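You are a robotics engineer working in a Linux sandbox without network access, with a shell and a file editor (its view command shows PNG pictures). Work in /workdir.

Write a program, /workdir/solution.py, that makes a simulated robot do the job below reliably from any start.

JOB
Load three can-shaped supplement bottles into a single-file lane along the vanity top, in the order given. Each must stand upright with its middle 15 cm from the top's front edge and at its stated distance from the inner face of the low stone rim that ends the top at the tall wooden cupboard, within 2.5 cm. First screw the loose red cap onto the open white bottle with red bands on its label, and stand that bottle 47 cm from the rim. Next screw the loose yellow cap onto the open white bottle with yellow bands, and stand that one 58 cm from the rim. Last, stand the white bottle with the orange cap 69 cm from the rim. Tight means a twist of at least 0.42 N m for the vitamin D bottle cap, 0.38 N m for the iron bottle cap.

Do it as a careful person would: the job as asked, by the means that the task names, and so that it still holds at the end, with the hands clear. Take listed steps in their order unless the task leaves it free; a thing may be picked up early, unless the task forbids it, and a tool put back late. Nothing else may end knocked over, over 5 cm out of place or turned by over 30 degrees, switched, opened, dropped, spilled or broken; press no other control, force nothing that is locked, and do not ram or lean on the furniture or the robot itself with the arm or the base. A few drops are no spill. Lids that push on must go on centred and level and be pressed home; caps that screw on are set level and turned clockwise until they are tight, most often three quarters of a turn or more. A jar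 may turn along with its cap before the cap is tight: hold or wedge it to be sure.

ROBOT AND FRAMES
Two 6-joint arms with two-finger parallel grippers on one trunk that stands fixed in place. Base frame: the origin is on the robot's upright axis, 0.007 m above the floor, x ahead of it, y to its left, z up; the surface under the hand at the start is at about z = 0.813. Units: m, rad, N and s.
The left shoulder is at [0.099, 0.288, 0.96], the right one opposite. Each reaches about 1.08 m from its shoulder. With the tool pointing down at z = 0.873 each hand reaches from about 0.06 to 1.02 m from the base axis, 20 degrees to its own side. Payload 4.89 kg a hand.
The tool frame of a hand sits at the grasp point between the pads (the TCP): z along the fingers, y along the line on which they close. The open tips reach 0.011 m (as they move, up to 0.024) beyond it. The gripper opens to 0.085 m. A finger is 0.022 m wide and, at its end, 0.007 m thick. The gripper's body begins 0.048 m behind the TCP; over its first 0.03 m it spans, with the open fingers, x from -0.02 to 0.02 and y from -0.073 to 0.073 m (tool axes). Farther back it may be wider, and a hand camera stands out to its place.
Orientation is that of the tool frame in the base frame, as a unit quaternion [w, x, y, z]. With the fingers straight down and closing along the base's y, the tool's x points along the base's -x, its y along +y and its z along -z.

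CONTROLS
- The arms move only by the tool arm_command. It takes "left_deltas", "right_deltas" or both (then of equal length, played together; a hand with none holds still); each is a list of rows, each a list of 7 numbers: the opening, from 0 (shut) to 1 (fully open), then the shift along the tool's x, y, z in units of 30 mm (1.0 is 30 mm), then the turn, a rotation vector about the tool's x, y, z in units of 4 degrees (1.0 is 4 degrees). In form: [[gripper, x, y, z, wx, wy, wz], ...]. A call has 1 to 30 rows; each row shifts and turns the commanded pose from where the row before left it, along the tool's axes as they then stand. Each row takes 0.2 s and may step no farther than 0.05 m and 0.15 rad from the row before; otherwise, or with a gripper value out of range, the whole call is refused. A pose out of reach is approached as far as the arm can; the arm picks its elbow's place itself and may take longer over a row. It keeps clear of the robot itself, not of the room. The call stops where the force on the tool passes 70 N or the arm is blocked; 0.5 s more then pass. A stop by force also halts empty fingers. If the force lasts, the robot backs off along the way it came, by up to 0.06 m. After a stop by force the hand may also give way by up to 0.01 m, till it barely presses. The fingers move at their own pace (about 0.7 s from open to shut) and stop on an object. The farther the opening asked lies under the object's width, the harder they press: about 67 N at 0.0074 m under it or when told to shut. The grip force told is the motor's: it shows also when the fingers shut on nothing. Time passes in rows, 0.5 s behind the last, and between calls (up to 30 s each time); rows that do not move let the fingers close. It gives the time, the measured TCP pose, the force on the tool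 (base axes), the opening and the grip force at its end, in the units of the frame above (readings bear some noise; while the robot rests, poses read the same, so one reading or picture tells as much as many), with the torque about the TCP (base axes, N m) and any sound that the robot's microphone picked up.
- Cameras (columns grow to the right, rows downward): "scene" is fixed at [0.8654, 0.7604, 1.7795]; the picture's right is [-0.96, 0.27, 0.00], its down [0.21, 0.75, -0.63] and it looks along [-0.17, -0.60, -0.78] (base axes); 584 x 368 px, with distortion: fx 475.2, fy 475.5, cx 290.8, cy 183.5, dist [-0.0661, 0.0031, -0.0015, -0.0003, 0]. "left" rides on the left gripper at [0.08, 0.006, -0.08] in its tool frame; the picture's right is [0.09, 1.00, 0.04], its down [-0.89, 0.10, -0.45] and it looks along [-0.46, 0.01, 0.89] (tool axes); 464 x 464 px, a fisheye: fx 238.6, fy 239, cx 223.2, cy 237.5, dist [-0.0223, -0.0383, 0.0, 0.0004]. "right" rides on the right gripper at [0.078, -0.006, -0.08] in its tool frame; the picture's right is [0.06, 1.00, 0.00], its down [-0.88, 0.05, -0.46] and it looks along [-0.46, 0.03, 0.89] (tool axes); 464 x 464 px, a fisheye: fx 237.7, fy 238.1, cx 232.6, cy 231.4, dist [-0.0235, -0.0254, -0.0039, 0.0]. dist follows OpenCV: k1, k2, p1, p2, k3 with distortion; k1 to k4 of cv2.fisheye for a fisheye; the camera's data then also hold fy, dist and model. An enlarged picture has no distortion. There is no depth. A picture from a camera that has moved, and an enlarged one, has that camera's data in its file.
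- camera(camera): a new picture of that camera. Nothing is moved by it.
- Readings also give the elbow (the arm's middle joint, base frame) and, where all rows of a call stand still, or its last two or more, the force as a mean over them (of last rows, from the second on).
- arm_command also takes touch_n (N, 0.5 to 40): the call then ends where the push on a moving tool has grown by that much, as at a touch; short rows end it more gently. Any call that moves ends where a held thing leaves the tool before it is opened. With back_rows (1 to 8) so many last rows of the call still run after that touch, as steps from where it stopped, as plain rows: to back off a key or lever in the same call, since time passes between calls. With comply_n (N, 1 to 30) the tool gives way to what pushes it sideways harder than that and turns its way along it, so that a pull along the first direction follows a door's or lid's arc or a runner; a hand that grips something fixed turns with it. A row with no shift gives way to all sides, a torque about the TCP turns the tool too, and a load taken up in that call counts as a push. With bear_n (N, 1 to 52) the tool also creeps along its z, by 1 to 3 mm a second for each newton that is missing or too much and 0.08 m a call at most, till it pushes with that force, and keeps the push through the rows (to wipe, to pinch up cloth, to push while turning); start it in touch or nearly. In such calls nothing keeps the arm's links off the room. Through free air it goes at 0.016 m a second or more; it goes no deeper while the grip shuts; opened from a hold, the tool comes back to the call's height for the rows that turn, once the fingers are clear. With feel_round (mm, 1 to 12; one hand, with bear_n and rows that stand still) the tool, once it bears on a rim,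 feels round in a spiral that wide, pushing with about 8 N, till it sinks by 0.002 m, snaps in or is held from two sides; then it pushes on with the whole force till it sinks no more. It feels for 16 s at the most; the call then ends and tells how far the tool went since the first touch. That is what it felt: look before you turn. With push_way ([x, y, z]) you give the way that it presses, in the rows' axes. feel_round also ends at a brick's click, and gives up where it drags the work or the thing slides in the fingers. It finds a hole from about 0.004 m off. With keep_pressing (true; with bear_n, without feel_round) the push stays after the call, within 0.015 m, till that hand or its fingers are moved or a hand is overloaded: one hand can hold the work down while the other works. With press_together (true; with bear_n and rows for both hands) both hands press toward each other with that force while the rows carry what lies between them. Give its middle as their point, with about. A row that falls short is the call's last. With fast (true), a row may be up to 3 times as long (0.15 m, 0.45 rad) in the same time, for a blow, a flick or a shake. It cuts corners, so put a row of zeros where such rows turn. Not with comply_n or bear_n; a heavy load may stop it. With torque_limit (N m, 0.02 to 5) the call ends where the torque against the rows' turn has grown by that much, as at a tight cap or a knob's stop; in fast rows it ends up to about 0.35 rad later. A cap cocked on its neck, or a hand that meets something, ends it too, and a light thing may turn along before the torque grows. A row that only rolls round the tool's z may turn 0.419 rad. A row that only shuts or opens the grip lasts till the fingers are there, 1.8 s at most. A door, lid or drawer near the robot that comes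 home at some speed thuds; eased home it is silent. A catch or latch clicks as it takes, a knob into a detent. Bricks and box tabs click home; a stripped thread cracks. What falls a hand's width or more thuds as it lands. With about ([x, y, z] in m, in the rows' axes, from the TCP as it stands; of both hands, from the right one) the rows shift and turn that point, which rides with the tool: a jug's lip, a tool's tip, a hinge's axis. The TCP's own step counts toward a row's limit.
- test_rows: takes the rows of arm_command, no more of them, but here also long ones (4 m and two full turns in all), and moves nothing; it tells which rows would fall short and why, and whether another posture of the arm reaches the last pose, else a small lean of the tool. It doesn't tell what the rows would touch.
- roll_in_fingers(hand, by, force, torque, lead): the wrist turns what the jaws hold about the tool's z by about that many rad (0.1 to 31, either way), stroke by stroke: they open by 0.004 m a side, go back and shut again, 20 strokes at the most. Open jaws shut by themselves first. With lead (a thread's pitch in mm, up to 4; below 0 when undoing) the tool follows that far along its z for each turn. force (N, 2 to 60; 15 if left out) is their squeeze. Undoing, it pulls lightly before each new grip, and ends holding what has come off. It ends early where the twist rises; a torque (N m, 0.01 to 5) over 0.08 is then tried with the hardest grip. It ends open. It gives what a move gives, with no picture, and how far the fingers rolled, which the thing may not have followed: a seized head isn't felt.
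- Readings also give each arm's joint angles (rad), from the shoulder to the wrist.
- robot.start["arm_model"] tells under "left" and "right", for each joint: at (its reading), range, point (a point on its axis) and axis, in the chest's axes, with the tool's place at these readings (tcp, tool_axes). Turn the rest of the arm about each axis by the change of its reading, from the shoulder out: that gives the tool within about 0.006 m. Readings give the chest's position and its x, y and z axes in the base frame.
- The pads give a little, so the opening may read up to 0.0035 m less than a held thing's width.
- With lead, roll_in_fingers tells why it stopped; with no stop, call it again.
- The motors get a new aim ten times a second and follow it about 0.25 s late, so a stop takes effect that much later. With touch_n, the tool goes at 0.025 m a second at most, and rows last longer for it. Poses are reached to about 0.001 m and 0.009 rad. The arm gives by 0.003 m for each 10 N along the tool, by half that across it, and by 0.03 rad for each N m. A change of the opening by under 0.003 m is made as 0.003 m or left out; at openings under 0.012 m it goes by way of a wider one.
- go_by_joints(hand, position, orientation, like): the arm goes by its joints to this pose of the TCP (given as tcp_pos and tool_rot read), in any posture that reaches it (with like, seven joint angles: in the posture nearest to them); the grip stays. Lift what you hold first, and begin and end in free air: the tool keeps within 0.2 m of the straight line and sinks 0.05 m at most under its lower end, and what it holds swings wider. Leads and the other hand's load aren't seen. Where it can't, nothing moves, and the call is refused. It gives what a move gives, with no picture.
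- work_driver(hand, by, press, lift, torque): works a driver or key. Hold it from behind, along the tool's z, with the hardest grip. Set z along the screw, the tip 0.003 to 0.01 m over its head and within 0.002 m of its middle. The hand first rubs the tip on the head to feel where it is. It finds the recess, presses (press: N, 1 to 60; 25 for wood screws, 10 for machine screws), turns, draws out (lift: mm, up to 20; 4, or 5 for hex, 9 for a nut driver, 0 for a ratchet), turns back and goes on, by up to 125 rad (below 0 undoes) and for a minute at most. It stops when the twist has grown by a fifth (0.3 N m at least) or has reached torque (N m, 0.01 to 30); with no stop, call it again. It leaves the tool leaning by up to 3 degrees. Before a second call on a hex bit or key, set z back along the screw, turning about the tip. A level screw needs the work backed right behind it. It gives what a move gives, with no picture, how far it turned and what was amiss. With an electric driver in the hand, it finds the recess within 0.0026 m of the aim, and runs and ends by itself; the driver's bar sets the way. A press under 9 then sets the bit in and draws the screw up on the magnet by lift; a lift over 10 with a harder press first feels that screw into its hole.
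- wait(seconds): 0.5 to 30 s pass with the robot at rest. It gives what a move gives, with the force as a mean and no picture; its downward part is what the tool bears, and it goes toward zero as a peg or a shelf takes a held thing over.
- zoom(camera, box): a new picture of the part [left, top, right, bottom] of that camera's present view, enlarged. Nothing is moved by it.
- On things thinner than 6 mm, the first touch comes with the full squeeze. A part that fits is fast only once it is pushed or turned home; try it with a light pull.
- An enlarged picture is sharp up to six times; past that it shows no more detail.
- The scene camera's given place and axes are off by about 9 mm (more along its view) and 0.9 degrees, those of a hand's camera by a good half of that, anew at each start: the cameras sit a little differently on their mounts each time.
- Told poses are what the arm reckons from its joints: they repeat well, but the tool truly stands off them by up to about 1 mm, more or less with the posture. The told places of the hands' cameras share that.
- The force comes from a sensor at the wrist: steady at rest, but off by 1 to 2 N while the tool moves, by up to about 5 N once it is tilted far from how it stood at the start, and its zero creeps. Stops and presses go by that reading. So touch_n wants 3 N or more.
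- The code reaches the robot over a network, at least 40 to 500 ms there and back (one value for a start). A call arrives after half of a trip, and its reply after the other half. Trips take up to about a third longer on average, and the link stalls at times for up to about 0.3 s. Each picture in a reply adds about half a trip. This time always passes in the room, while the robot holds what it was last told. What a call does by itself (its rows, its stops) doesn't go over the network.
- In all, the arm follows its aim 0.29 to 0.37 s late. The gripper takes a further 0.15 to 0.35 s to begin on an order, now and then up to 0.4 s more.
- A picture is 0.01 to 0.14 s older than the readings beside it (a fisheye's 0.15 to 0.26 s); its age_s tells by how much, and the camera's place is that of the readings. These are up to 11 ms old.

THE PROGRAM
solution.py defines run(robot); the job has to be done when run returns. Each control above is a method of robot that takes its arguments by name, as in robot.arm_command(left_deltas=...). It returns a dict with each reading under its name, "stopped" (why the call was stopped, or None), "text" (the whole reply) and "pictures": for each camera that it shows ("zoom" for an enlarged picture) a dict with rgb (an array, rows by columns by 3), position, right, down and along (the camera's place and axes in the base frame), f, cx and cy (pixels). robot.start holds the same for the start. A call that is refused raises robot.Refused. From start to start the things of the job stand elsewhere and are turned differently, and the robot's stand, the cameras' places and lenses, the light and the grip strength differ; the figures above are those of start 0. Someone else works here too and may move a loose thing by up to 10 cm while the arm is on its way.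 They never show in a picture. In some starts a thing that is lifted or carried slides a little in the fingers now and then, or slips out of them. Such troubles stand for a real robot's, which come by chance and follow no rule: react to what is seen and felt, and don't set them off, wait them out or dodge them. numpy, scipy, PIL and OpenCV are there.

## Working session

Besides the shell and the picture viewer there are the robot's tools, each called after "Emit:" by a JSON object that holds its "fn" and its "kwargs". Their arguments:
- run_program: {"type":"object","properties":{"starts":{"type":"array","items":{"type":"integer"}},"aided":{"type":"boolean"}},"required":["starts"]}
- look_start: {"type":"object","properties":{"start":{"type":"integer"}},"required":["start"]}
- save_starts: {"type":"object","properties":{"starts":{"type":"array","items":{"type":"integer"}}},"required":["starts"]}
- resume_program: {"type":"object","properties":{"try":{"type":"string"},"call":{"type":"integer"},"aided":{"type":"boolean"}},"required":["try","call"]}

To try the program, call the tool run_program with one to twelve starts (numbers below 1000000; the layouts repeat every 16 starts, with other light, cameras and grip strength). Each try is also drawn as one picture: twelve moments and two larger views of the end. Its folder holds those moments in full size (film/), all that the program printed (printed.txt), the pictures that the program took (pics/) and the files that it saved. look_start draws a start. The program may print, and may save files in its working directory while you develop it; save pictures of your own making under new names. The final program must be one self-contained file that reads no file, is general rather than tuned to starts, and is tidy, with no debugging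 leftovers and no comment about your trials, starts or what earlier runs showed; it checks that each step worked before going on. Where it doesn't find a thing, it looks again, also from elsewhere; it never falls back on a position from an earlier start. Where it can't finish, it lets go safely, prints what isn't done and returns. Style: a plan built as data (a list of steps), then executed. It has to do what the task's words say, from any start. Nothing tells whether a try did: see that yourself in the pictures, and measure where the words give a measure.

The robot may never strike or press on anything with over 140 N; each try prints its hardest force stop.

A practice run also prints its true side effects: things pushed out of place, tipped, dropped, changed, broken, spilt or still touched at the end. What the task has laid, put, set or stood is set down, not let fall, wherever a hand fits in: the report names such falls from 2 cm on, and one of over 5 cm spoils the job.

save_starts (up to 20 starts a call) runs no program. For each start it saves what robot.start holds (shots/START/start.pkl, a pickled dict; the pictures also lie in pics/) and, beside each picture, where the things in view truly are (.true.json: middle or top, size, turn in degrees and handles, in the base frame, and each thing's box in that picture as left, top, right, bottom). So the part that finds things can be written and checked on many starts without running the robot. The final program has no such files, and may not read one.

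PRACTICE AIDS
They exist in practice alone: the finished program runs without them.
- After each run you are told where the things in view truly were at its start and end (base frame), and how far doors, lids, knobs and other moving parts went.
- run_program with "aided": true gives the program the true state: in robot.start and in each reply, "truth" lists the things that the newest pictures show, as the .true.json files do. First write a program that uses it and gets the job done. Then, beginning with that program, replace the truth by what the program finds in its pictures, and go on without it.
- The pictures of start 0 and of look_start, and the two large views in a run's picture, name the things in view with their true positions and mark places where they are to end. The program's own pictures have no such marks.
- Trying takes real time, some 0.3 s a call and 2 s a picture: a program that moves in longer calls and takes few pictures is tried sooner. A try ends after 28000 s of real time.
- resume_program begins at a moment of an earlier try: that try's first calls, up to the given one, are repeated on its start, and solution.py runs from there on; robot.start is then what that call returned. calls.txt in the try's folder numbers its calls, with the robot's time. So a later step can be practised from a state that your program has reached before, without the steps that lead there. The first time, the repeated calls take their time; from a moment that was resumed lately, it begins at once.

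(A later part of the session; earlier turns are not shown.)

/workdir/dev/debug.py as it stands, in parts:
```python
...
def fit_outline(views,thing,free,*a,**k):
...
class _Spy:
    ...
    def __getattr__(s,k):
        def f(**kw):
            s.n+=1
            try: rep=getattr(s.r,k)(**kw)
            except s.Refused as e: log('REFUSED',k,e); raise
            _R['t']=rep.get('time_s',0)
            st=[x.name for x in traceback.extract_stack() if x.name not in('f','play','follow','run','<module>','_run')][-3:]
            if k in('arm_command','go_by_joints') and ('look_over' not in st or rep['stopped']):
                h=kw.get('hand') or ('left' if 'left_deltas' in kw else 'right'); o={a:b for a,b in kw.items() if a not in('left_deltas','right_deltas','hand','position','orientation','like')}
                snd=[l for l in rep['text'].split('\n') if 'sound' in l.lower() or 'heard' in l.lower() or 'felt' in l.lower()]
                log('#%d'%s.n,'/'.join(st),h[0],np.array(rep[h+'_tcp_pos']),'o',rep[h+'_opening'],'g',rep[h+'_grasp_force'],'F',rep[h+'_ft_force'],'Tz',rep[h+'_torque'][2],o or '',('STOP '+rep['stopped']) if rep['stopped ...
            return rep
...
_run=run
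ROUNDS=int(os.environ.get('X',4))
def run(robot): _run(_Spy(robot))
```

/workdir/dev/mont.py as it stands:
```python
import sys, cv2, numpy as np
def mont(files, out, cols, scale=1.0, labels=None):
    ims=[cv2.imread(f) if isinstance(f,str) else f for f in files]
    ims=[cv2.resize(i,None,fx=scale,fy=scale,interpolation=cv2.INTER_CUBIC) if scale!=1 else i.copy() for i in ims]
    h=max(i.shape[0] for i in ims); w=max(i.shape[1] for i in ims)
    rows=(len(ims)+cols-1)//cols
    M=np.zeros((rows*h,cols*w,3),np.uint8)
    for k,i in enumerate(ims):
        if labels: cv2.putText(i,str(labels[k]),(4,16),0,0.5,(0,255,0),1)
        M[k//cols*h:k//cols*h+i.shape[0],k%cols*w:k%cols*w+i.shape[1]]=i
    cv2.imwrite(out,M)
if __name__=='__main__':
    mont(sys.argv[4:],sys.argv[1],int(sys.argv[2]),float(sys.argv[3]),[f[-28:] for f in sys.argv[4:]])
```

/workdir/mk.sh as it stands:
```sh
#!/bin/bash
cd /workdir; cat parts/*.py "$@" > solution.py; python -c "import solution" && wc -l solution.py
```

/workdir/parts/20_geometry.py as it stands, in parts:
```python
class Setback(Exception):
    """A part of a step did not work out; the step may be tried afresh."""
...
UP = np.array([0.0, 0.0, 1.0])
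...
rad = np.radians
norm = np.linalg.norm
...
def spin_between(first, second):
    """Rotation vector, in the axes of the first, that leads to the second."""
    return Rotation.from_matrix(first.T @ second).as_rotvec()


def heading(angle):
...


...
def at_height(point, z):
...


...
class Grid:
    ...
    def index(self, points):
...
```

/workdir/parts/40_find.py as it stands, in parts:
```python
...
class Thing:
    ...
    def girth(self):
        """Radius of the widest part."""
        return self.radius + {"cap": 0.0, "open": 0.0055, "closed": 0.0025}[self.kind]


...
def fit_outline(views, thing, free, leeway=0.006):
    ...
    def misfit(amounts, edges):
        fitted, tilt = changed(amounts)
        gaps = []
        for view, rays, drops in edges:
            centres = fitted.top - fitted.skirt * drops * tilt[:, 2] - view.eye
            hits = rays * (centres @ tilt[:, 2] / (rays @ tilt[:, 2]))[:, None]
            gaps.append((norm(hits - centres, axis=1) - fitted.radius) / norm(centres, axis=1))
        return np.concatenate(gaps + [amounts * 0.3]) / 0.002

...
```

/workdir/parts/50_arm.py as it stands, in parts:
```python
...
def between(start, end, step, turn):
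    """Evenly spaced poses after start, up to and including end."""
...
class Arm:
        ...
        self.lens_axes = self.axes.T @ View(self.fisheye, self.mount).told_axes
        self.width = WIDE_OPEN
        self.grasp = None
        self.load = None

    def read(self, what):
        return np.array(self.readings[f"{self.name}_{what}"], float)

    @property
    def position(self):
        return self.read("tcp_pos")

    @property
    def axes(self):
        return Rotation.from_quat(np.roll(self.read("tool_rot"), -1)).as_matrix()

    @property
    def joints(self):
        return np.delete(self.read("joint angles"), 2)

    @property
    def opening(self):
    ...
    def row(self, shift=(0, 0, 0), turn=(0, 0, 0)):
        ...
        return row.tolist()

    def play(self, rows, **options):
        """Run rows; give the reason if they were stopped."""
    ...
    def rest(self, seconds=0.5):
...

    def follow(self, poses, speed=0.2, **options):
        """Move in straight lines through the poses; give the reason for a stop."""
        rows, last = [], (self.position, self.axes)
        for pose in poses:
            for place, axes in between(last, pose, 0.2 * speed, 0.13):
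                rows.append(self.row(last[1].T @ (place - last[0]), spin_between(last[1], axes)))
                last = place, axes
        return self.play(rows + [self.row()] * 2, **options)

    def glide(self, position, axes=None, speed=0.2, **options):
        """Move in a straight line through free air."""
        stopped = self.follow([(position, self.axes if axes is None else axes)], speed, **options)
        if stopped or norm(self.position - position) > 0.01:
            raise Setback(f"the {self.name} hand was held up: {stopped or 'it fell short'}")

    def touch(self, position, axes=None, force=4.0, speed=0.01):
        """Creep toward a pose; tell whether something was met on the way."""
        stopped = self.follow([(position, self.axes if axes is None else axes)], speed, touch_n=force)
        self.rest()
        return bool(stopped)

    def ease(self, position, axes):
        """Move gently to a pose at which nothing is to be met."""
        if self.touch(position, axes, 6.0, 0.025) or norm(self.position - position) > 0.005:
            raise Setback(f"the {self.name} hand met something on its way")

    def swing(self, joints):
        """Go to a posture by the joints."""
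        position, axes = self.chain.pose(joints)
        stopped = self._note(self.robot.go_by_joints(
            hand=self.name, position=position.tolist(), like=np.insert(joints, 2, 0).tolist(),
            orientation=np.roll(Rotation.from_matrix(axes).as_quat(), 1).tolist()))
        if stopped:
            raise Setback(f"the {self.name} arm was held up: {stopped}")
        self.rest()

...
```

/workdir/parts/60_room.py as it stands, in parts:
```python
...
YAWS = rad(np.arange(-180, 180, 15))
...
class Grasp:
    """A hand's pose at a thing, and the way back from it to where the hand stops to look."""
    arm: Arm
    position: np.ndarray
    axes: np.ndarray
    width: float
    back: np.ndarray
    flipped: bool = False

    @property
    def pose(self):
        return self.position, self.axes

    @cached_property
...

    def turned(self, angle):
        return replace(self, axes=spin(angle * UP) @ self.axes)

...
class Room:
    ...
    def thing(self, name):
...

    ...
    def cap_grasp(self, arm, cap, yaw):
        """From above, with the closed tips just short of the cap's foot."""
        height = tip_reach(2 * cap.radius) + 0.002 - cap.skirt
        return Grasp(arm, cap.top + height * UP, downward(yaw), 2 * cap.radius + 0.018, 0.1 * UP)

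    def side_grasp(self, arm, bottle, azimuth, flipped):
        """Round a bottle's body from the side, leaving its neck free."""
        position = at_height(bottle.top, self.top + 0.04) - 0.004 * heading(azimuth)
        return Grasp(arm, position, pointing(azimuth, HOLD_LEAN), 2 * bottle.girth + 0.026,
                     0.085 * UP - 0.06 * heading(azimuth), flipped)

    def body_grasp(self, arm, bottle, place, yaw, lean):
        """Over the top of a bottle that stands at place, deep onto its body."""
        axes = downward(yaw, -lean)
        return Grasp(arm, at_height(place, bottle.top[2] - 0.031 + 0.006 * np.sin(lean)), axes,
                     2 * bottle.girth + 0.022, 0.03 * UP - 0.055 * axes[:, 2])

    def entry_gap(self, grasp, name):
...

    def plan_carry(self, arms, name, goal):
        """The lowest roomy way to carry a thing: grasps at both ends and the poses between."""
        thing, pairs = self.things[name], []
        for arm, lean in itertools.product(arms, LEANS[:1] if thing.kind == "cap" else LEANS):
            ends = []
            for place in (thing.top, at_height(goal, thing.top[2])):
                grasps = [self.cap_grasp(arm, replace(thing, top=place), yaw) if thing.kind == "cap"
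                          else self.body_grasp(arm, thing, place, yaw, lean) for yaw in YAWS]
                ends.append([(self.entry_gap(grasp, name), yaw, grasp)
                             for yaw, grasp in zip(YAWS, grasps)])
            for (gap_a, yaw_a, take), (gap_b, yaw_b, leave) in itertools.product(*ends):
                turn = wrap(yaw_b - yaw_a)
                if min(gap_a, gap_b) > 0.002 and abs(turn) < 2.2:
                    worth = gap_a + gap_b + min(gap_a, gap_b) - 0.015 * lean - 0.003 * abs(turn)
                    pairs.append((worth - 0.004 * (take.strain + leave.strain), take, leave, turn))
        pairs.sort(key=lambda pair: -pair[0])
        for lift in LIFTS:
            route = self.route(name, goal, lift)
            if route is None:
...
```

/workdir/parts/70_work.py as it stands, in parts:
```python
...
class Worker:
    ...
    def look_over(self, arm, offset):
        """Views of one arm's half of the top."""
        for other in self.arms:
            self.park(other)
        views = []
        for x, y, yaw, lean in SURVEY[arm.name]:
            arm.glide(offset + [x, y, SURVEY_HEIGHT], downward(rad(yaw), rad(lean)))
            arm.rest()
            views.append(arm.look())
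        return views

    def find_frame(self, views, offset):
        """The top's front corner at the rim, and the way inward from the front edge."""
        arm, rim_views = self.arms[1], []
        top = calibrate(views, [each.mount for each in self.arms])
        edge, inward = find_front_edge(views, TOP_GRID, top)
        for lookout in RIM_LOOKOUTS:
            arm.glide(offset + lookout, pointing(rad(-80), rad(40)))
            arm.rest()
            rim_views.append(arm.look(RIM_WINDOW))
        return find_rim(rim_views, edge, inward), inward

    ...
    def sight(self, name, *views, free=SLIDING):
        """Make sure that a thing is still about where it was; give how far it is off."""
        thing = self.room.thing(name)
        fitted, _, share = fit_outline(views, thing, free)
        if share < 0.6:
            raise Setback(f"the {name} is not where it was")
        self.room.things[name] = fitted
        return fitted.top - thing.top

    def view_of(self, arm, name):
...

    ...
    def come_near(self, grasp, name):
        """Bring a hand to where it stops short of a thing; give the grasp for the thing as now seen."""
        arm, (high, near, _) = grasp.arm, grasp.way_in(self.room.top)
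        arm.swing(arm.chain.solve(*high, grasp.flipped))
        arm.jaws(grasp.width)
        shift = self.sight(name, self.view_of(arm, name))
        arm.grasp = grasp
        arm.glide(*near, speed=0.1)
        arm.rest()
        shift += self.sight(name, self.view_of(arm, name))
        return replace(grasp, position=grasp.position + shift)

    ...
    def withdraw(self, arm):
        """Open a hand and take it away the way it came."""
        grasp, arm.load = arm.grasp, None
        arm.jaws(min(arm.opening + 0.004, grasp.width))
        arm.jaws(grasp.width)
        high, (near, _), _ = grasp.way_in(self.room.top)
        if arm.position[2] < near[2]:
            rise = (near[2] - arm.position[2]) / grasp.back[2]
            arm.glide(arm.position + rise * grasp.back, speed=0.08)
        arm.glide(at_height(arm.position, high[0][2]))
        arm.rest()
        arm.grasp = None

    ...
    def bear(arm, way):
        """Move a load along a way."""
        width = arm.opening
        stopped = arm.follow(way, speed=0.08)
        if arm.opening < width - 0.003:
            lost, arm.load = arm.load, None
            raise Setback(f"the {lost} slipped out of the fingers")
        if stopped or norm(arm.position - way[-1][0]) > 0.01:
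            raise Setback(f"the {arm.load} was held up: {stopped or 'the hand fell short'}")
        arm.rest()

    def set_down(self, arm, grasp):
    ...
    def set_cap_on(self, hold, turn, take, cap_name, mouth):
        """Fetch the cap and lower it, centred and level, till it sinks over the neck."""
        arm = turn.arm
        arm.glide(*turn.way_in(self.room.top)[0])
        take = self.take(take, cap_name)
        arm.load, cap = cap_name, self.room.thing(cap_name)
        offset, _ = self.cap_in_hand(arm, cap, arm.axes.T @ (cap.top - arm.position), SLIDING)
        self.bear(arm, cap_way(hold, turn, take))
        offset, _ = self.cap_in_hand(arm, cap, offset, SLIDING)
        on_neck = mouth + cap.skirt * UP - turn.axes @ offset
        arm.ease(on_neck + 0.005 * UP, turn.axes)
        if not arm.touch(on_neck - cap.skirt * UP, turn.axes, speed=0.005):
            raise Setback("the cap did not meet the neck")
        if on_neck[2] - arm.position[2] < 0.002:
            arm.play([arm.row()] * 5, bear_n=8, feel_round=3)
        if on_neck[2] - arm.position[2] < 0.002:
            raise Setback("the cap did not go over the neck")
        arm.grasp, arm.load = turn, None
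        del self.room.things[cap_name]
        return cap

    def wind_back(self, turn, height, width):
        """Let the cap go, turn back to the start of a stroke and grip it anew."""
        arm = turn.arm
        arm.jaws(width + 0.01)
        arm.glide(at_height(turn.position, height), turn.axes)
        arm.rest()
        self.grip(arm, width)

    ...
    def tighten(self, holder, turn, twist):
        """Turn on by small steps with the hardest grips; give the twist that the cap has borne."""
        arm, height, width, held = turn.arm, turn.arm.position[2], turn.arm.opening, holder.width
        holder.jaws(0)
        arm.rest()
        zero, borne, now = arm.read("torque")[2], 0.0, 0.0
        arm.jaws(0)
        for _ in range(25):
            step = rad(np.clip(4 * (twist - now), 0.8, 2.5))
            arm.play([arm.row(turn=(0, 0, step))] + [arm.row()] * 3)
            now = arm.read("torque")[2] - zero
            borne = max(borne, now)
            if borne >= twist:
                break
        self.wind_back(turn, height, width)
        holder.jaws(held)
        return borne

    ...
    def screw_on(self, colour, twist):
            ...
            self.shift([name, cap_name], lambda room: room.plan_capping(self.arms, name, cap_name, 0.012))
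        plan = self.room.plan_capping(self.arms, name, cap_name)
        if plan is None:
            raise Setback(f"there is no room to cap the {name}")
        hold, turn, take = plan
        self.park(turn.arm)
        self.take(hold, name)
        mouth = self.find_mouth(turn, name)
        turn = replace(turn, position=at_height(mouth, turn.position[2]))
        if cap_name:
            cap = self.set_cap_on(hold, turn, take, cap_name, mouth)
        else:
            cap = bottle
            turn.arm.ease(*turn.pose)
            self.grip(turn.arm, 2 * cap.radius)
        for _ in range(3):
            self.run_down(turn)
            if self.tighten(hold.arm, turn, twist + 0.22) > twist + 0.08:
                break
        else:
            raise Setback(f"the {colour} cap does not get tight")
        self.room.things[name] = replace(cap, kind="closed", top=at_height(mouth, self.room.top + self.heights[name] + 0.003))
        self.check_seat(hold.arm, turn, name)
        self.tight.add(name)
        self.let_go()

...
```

View /workdir/runs/010_start1/film.png

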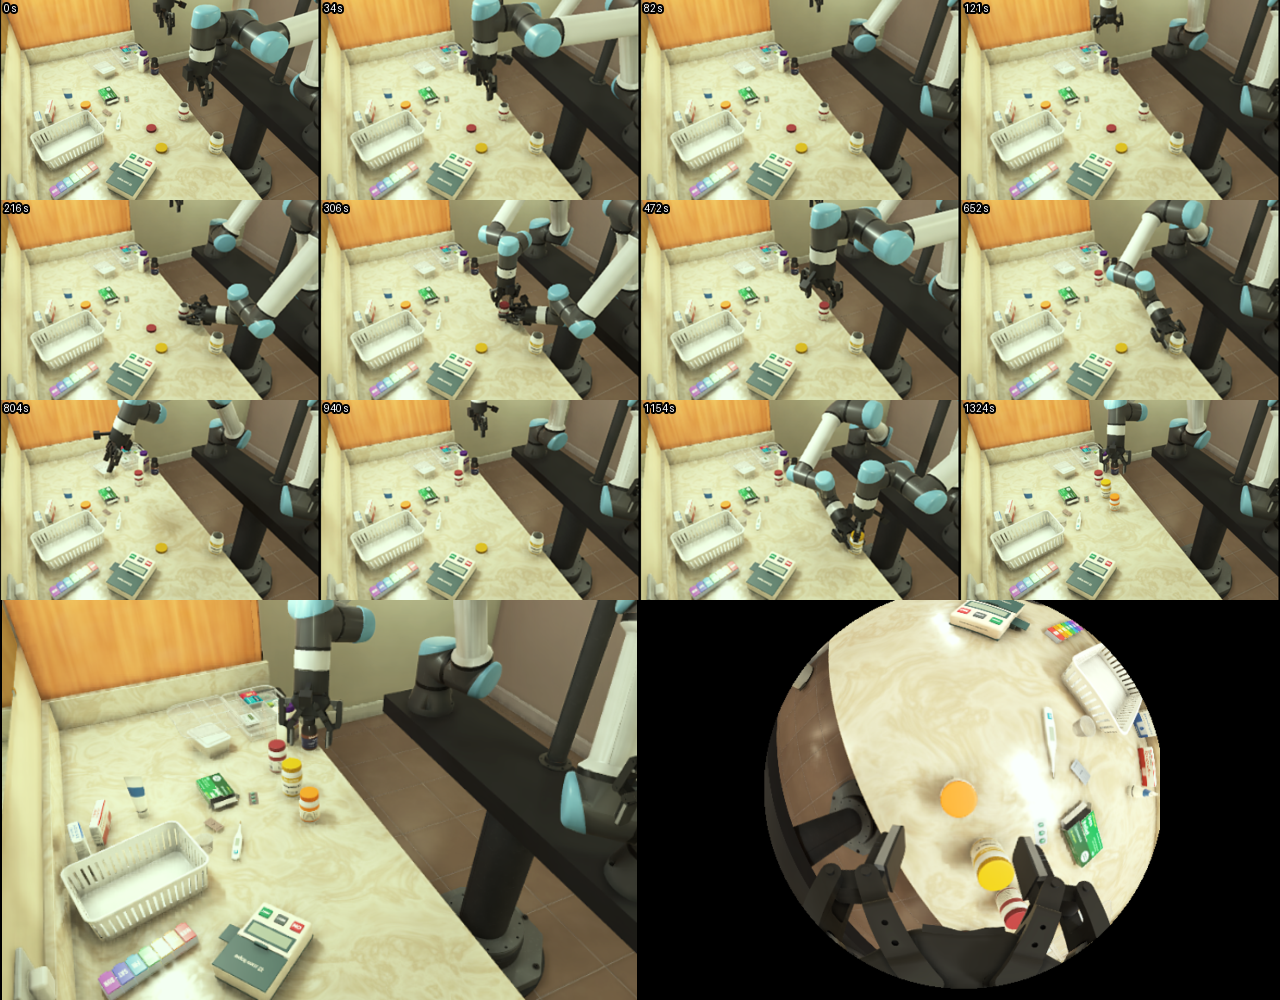

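```bash
cd /workdir/runs/010_start1 && grep -E "fit [0-9]|SETB|tighten [lr]|feel_r|touch .*STOP" log.txt | sed -n 28,100p | cut -c1-150; python ../../dev/mont.py ../../view/a.png 5 .75 f010.jpg f011.jpg f012.jpg f013.jpg f016.jpg f019.jpg f023.jpg f026.jpg f037.jpg f038.jpg
```

```text
   0.0 fit 23 open yellow 1 2 top [0.5166 0.2984 0.8989] d_mm [-0.8  0.   0. ] r 0.0186 tilt 0.0 share 0.53
   0.0 SETBACK the yellow bottle is not where it was
   0.0 fit 24 open yellow 1 2 top [0.5172 0.2982 0.8988] d_mm [ 0.1 -0.3  0. ] r 0.0187 tilt 0.0 share 1.0
   0.0 fit 25 open yellow 1 2 top [0.5171 0.2981 0.8988] d_mm [-0.1 -0.   0. ] r 0.0187 tilt 0.0 share 1.0
   0.0 fit 26 open yellow 1 2 top [0.5174 0.2988 0.8988] d_mm [0.3 0.7 0. ] r 0.0187 tilt 0.0 share 0.53
   0.0 SETBACK the yellow bottle is not where it was
   0.0 fit 27 open yellow 1 2 top [0.5173 0.2985 0.8988] d_mm [ 0.  -0.1  0. ] r 0.0187 tilt 0.0 share 1.0
   0.0 fit 28 open yellow 1 2 top [0.5173 0.2982 0.8988] d_mm [ 0.1 -0.2  0. ] r 0.0187 tilt 0.0 share 1.0
   0.0 fit 29 open yellow 1 2 top [0.5173 0.2982 0.8988] d_mm [-0.  -0.1  0. ] r 0.0187 tilt 0.0 share 0.64
   0.0 fit 30 open yellow 1 2 top [0.5185 0.2987 0.8988] d_mm [1.2 0.5 0. ] r 0.0187 tilt 0.0 share 1.0
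   0.0 fit 31 open yellow 1 2 top [0.5184 0.2988 0.8988] d_mm [-0.1  0.1  0. ] r 0.0187 tilt 0.0 share 1.0
   0.0 fit 32 open yellow 2 4 top [0.5181 0.2992 0.8999] d_mm [-0.3  0.3  1.1] r 0.019 tilt 0.0 share 1.0
   0.0 fit 34 cap yellow 1 2 top [0.7143 0.2103 0.8232] d_mm [0.6 0.3 0. ] r 0.024 tilt 0.0 share 0.89
   0.0 fit 35 cap yellow 1 2 top [0.7142 0.2103 0.8232] d_mm [-0.1  0.   0. ] r 0.024 tilt 0.0 share 0.97
   0.0 fit 36 cap yellow 1 2 top [0.7145 0.2103 0.8232] d_mm [ 0.3 -0.   0. ] r 0.024 tilt 0.0 share 0.92
   0.0 fit 37 cap yellow 1 2 top [0.7142 0.2085 0.8232] d_mm [-0.4 -1.8  0. ] r 0.024 tilt 0.0 share 0.94
   0.0 fit 38 cap yellow 1 2 top [0.5186 0.2986 0.9341] d_mm [-0.5  0.3  0. ] r 0.024 tilt 0.0 share 0.97
1102.5 #670 screw_on/set_cap_on/touch l [0.5175 0.2993 0.9221] o 0.048 g 53.4 F [0.7, -0.1, -1.4] Tz -0.03 {'touch_n': 4.0} STOP stopped in row 9 (lef
1122.1 #672 _run_code/screw_on/set_cap_on l [0.5173 0.2963 0.9166] o 0.048 g 53.3 F [3.9, 8.1, 4.9] Tz -0.03 {'bear_n': 8, 'feel_round': 3} 
1189.8 #700 _run_code/screw_on/tighten l [0.5187 0.2999 0.907 ] o 0.048 g 88.0 F [2.4, 0.5, 1.4] Tz 0.51  
1191.5 #701 _run_code/screw_on/tighten l [0.5181 0.2995 0.907 ] o 0.048 g 88.6 F [0.5, 1.2, 2.3] Tz 0.85  
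   0.0 fit 39 closed yellow 2 5 top [0.5186 0.2982 0.9018] d_mm [ 0.4 -1.   0. ] r 0.024 tilt 0.6 share 0.84
   0.0 fit 41 closed yellow 1 2 top [0.5187 0.2998 0.9018] d_mm [0.1 1.6 0. ] r 0.024 tilt 0.0 share 1.0
   0.0 fit 42 closed yellow 1 2 top [0.5185 0.2999 0.9018] d_mm [-0.2  0.1  0. ] r 0.024 tilt 0.0 share 1.0
   0.0 fit 43 closed yellow 1 2 top [0.5184 0.2997 0.9018] d_mm [-0.1 -0.1  0. ] r 0.024 tilt 0.0 share 0.96
1264.9 #741 carry/set_down/touch r [ 0.6494 -0.1428  0.8711] o 0.052 g 43.4 F [0.1, -0.8, 1.0] Tz 0.0 {'touch_n': 4.0} STOP stopped in row 10 (right h
   0.0 fit 44 closed yellow 1 2 top [ 0.649  -0.1431  0.9018] d_mm [0.6 0.3 0. ] r 0.024 tilt 0.0 share 1.0
   0.0 fit 45 closed warm 1 2 top [ 0.9543 -0.1029  0.8887] d_mm [-0.  -0.1  0. ] r 0.022 tilt 0.0 share 1.0
   0.0 fit 46 closed warm 1 2 top [ 0.9544 -0.103   0.8887] d_mm [ 0.1 -0.2  0. ] r 0.022 tilt 0.0 share 1.0
   0.0 fit 47 closed warm 1 2 top [ 0.9544 -0.1024  0.8887] d_mm [-0.   0.6  0. ] r 0.022 tilt 0.0 share 0.88
1312.1 #763 carry/set_down/touch r [ 0.646  -0.0334  0.8598] o 0.048 g 42.2 F [0.6, 0.6, 0.2] Tz 0.0 {'touch_n': 4.0} STOP stopped in row 25 (right ha
   0.0 fit 48 closed warm 1 2 top [ 0.6458 -0.0347  0.8887] d_mm [-0.  -1.3  0. ] r 0.022 tilt 0.0 share 1.0
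```

View /workdir/view/a.png

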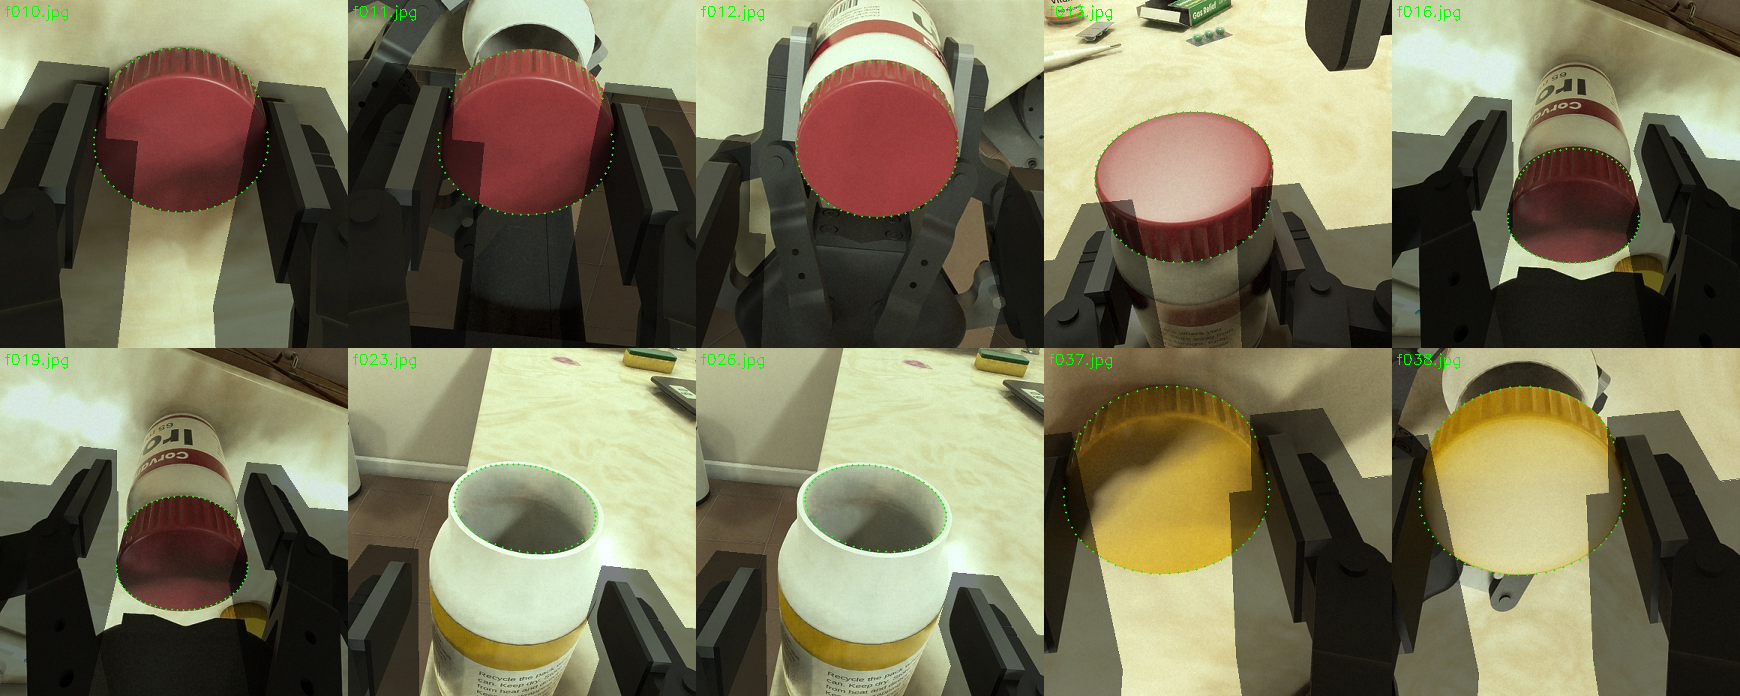

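```bash
cd /workdir/runs/010_start1 && awk '/fit 32 /,/#680/' log.txt | cut -c1-170; tail -3 calls.txt; ls | grep -v "^f" ; du -sh .
```

```text
   0.0 fit 32 open yellow 2 4 top [0.5181 0.2992 0.8999] d_mm [-0.3  0.3  1.1] r 0.019 tilt 0.0 share 1.0
1068.5 #651 screw_on/set_cap_on/glide l [0.5189 0.299  1.0212] o 0.066 g 0.0 F [0.0, -1.4, -1.6] Tz -0.06  
1070.5 #652 take/come_near/swing l [0.7141 0.2104 1.0206] o 0.066 g 0.0 F [0.5, -0.9, -1.7] Tz -0.05  
1073.2 #654 take/come_near/jaws l [0.7142 0.2104 1.0205] o 0.066 g 0.1 F [0.3, -0.8, -1.4] Tz -0.05  
   0.0 fit 34 cap yellow 1 2 top [0.7143 0.2103 0.8232] d_mm [0.6 0.3 0. ] r 0.024 tilt 0.0 share 0.89
1075.9 #656 take/come_near/glide l [0.7131 0.2098 0.935 ] o 0.066 g 0.0 F [0.6, -0.7, -0.8] Tz -0.04  
   0.0 fit 35 cap yellow 1 2 top [0.7142 0.2103 0.8232] d_mm [-0.1  0.   0. ] r 0.024 tilt 0.0 share 0.97
1083.1 #659 take/ease/touch l [0.7135 0.2087 0.8342] o 0.066 g 0.0 F [-0.1, -1.1, -1.1] Tz -0.03 {'touch_n': 6.0} 
   0.0 fit 36 cap yellow 1 2 top [0.7145 0.2103 0.8232] d_mm [ 0.3 -0.   0. ] r 0.024 tilt 0.0 share 0.92
1086.8 #662 take/grip/jaws l [0.7135 0.2087 0.8342] o 0.0528 g 0.1 F [-0.4, -1.0, -0.8] Tz -0.03  
1088.6 #663 take/grip/jaws l [0.7135 0.2087 0.8344] o 0.048 g 53.4 F [-0.1, -1.3, -1.3] Tz -0.03  
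   0.0 fit 37 cap yellow 1 2 top [0.7142 0.2085 0.8232] d_mm [-0.4 -1.8  0. ] r 0.024 tilt 0.0 share 0.94
1094.9 #665 screw_on/set_cap_on/bear l [0.5186 0.2988 0.9453] o 0.048 g 53.1 F [0.6, -0.7, -1.6] Tz -0.06  
   0.0 fit 38 cap yellow 1 2 top [0.5186 0.2986 0.9341] d_mm [-0.5  0.3  0. ] r 0.024 tilt 0.0 share 0.97
1098.7 #668 set_cap_on/ease/touch l [0.5174 0.2991 0.9282] o 0.048 g 53.5 F [-0.2, -0.8, -1.0] Tz -0.04 {'touch_n': 6.0} 
1102.5 #670 screw_on/set_cap_on/touch l [0.5175 0.2993 0.9221] o 0.048 g 53.4 F [0.7, -0.1, -1.4] Tz -0.03 {'touch_n': 4.0} STOP stopped in row 9 (left hand): the force o
1122.1 #672 _run_code/screw_on/set_cap_on l [0.5173 0.2963 0.9166] o 0.048 g 53.3 F [3.9, 8.1, 4.9] Tz -0.03 {'bear_n': 8, 'feel_round': 3} 
1126.6 #673 _run_code/screw_on/run_down l [0.5168 0.2961 0.9155] o 0.048 g 53.5 F [2.4, 7.0, 4.9] Tz -0.04 {'bear_n': 6, 'torque_limit': 0.2} 
1129.4 #674 run_down/wind_back/jaws l [0.5169 0.297  0.9156] o 0.0576 g 0.1 F [0.6, -0.1, -0.9] Tz -0.04  
1133.3 #675 run_down/wind_back/glide l [0.5162 0.2963 0.9124] o 0.0576 g 0.0 F [0.4, -0.9, -0.6] Tz -0.05  
1136.2 #677 wind_back/grip/jaws l [0.5163 0.2964 0.9124] o 0.0536 g 0.4 F [0.4, 0.0, -0.3] Tz -0.04  
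1138.1 #678 wind_back/grip/jaws l [0.5177 0.2974 0.9136] o 0.0476 g 53.0 F [2.6, 2.6, 2.4] Tz -0.08  
1142.6 #679 _run_code/screw_on/run_down l [0.5167 0.2973 0.9126] o 0.0476 g 53.3 F [0.4, 3.3, 5.7] Tz -0.03 {'bear_n': 6, 'torque_limit': 0.2} 
1145.3 #680 run_down/wind_back/jaws l [0.517  0.2979 0.9127] o 0.0584 g 0.1 F [0.9, -0.4, -1.4] Tz -0.04  
768 1321.7 s arm_command
769 1323.0 s wait
770 1323.3 s zoom
calls.txt
log.txt
pics
printed.txt
room0.pkl
room1.pkl
room2.pkl
room3.pkl
solution.py
survey0.pkl
survey1.pkl
survey2.pkl
survey3.pkl
191M	.
```

```bash
cd /workdir && python - <<'E'
def sub(f,*pairs):
    s=open(f).read()
    for a,b in zip(pairs[::2],pairs[1::2]):
        assert a in s,(f,a); s=s.replace(a,b)
    open(f,'w').write(s)
import inspect
open('dev/sub.py','w').write('''def sub(f,*pairs):
    s=open(f).read()
    for a,b in zip(pairs[::2],pairs[1::2]):
        assert a in s,(f,a); s=s.replace(a,b)
    open(f,'w').write(s)
def cut(f,a,b,new):
    s=open(f).read(); i=s.index(a); j=s.index(b,i) if b else len(s)
    open(f,'w').write(s[:i]+new+s[j:])
''')
exec(open('dev/sub.py').read())
sub('parts/40_find.py','"open": 0.0055','"open": 0.0075',
'''            gaps.append((norm(hits - centres, axis=1) - fitted.radius) / norm(centres, axis=1))
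        return np.concatenate(gaps + [amounts * 0.3]) / 0.002''',
'''            doubt = 0.0003 + 0.001 * norm(centres, axis=1)
            gaps.append((norm(hits - centres, axis=1) - fitted.radius) / doubt)
        return np.concatenate(gaps + [amounts / np.where(free[:, 5:].any(1), 0.2, 0.007)])''')
cut('parts/50_arm.py','    def follow(','    def swing(','''    def follow(self, poses, speed=0.2, **options):
        """Move in straight lines through the poses and come to rest; give the reason for a stop."""
        rows, last = [], (self.position, self.axes)
        for pose in poses:
            for place, axes in between(last, pose, 0.2 * speed, 0.13):
                rows.append(self.row(last[1].T @ (place - last[0]), spin_between(last[1], axes)))
                last = place, axes
        stopped = self.play(rows + [self.row()] * 5, **options)
        if stopped:
            self.rest()
        return stopped

    def glide(self, position, axes=None, speed=0.2, **options):
        """Move in a straight line through free air."""
        stopped = self.follow([(position, self.axes if axes is None else axes)], speed, **options)
        if stopped or norm(self.position - position) > 0.012:
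            raise Setback(f"the {self.name} hand was held up: {stopped or 'it fell short'}")

    def ease(self, position, axes):
        """Move gently and exactly to a pose at which nothing is to be met."""
        for _ in range(3):
            self.glide(position, axes, 0.025, touch_n=6)
            if norm(self.position - position) < 0.0005 and norm(spin_between(self.axes, axes)) < 0.008:
                break

    def touch(self, position, axes, speed=0.01):
        """Creep toward a pose; tell whether something was met on the way."""
        return bool(self.follow([(position, axes)], speed, touch_n=4))

''')
sub('parts/70_work.py',
'''            arm.rest()
            views''','''            views''',
'''            arm.rest()
            rim_views''','''            rim_views''',
'''give how far it is off."""''','''note where exactly."""''',
'''        thing = self.room.thing(name)
        fitted, _, share = fit_outline(views, thing, free)
        if share < 0.6:''','''        fitted, _, share = fit_outline(views, self.room.thing(name), free)
        if share < 0.55:''',
'''        return fitted.top - thing.top
''','',
'''        shift = self.sight(name, self.view_of(arm, name))
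        arm.grasp = grasp
        arm.glide(*near, speed=0.1)
        arm.rest()
        shift += self.sight(name, self.view_of(arm, name))
        return replace(grasp, position=grasp.position + shift)''',
'''        self.sight(name, self.view_of(arm, name))
        arm.grasp = grasp
        arm.glide(*near, speed=0.1)
        self.sight(name, self.view_of(arm, name))
        return grasp.moved(self.room.thing(name).top)''',
'''the hand fell short'}")
        arm.rest()
''','''the hand fell short'}")
''',
'''        if on_neck[2] - arm.position[2] < 0.002:
            arm.play([arm.row()] * 5, bear_n=8, feel_round=3)
        if on_neck[2] - arm.position[2] < 0.002:
            raise Setback("the cap did not go over the neck")
''','''        for search in ({}, {"feel_round": 1.5}, {"feel_round": 4}):
            arm.play([arm.row()] * 5, bear_n=8, **search)
            if on_neck[2] - arm.position[2] > 0.003:
                break
        else:
            raise Setback("the cap did not go over the neck")
''',
'''        arm.glide(at_height(turn.position, height), turn.axes)
        arm.rest()
''','''        arm.glide(at_height(turn.position, height + 0.003), turn.axes)
        arm.ease(at_height(turn.position, height), turn.axes)
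''',
'''turn = replace(turn, position=at_height(mouth, turn.position[2]))''','turn = turn.moved(mouth)',
'''speed=0.08)
        arm.rest()
        bottle,''','''speed=0.08)
        bottle,''',
'''high[0][2]))
        arm.rest()
''','''high[0][2]))
''',
'rad(np.clip(4 * (twist - now), 0.8, 2.5))','rad(np.clip(3.3 * (twist - now), 0.4, 2))',
'twist + 0.22','twist + 0.2')
sub('parts/60_room.py','''    position: np.ndarray
    axes: np.ndarray
''','''    place: np.ndarray
    offset: np.ndarray
    axes: np.ndarray
''','''    @property
    def pose(self):''','''    @property
    def position(self):
        return self.place + self.offset

    @property
    def pose(self):''','''    def turned(self''','''    def moved(self, place):
        return replace(self, place=at_height(place, self.place[2]))

    def turned(self''',
'Grasp(arm, cap.top + height * UP,','Grasp(arm, cap.top, height * UP,',
'''        position = at_height(bottle.top, self.top + 0.04) - 0.004 * heading(azimuth)
        return Grasp(arm, position,''','''        offset = (self.top + 0.04 - bottle.top[2]) * UP - 0.004 * heading(azimuth)
        return Grasp(arm, bottle.top, offset,''',
'''def body_grasp(self, arm, bottle, place, yaw, lean):
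        """Over the top of a bottle that stands at place, deep onto its body."""''','''def body_grasp(self, arm, bottle, yaw, lean):
        """Over the top of a bottle, deep onto its body."""''',
'at_height(place, bottle.top[2] - 0.031 + 0.006 * np.sin(lean)), axes','bottle.top, (0.006 * np.sin(lean) - 0.031) * UP, axes',
'''            ends = []
            for place in (thing.top, at_height(goal, thing.top[2])):
                grasps = [self.cap_grasp(arm, replace(thing, top=place), yaw) if thing.kind == "cap"
                          else self.body_grasp(arm, thing, place, yaw, lean) for yaw in YAWS]
                ends.append([(self.entry_gap(grasp, name), yaw, grasp)
                             for yaw, grasp in zip(YAWS, grasps)])
''','''            grasps = [self.cap_grasp(arm, thing, yaw) if thing.kind == "cap"
                      else self.body_grasp(arm, thing, yaw, lean) for yaw in YAWS]
            ends = [[(self.entry_gap(grasp.moved(place), name), yaw, grasp.moved(place))
                     for yaw, grasp in zip(YAWS, grasps)] for place in (thing.top, goal)]
''')
sub('dev/debug.py',"_R['t']=rep.get('time_s',0)","_R['t']=rep.get('time_s',_R.get('t',0))","ROUNDS=int(os.environ.get('X',4))","ROUNDS=6",
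"def run(robot): _run(_Spy(robot))","def run(robot):\n    try: _run(_Spy(robot))\n    finally: robot.camera(camera='scene')",
"('STOP '+rep['stopped'])","('STOP '+rep['stopped'].split('): ')[-1])","'run','<module>'","'run','_run_code','<module>'")
E
./mk.sh dev/debug.py
```

```text
1465 solution.py
```

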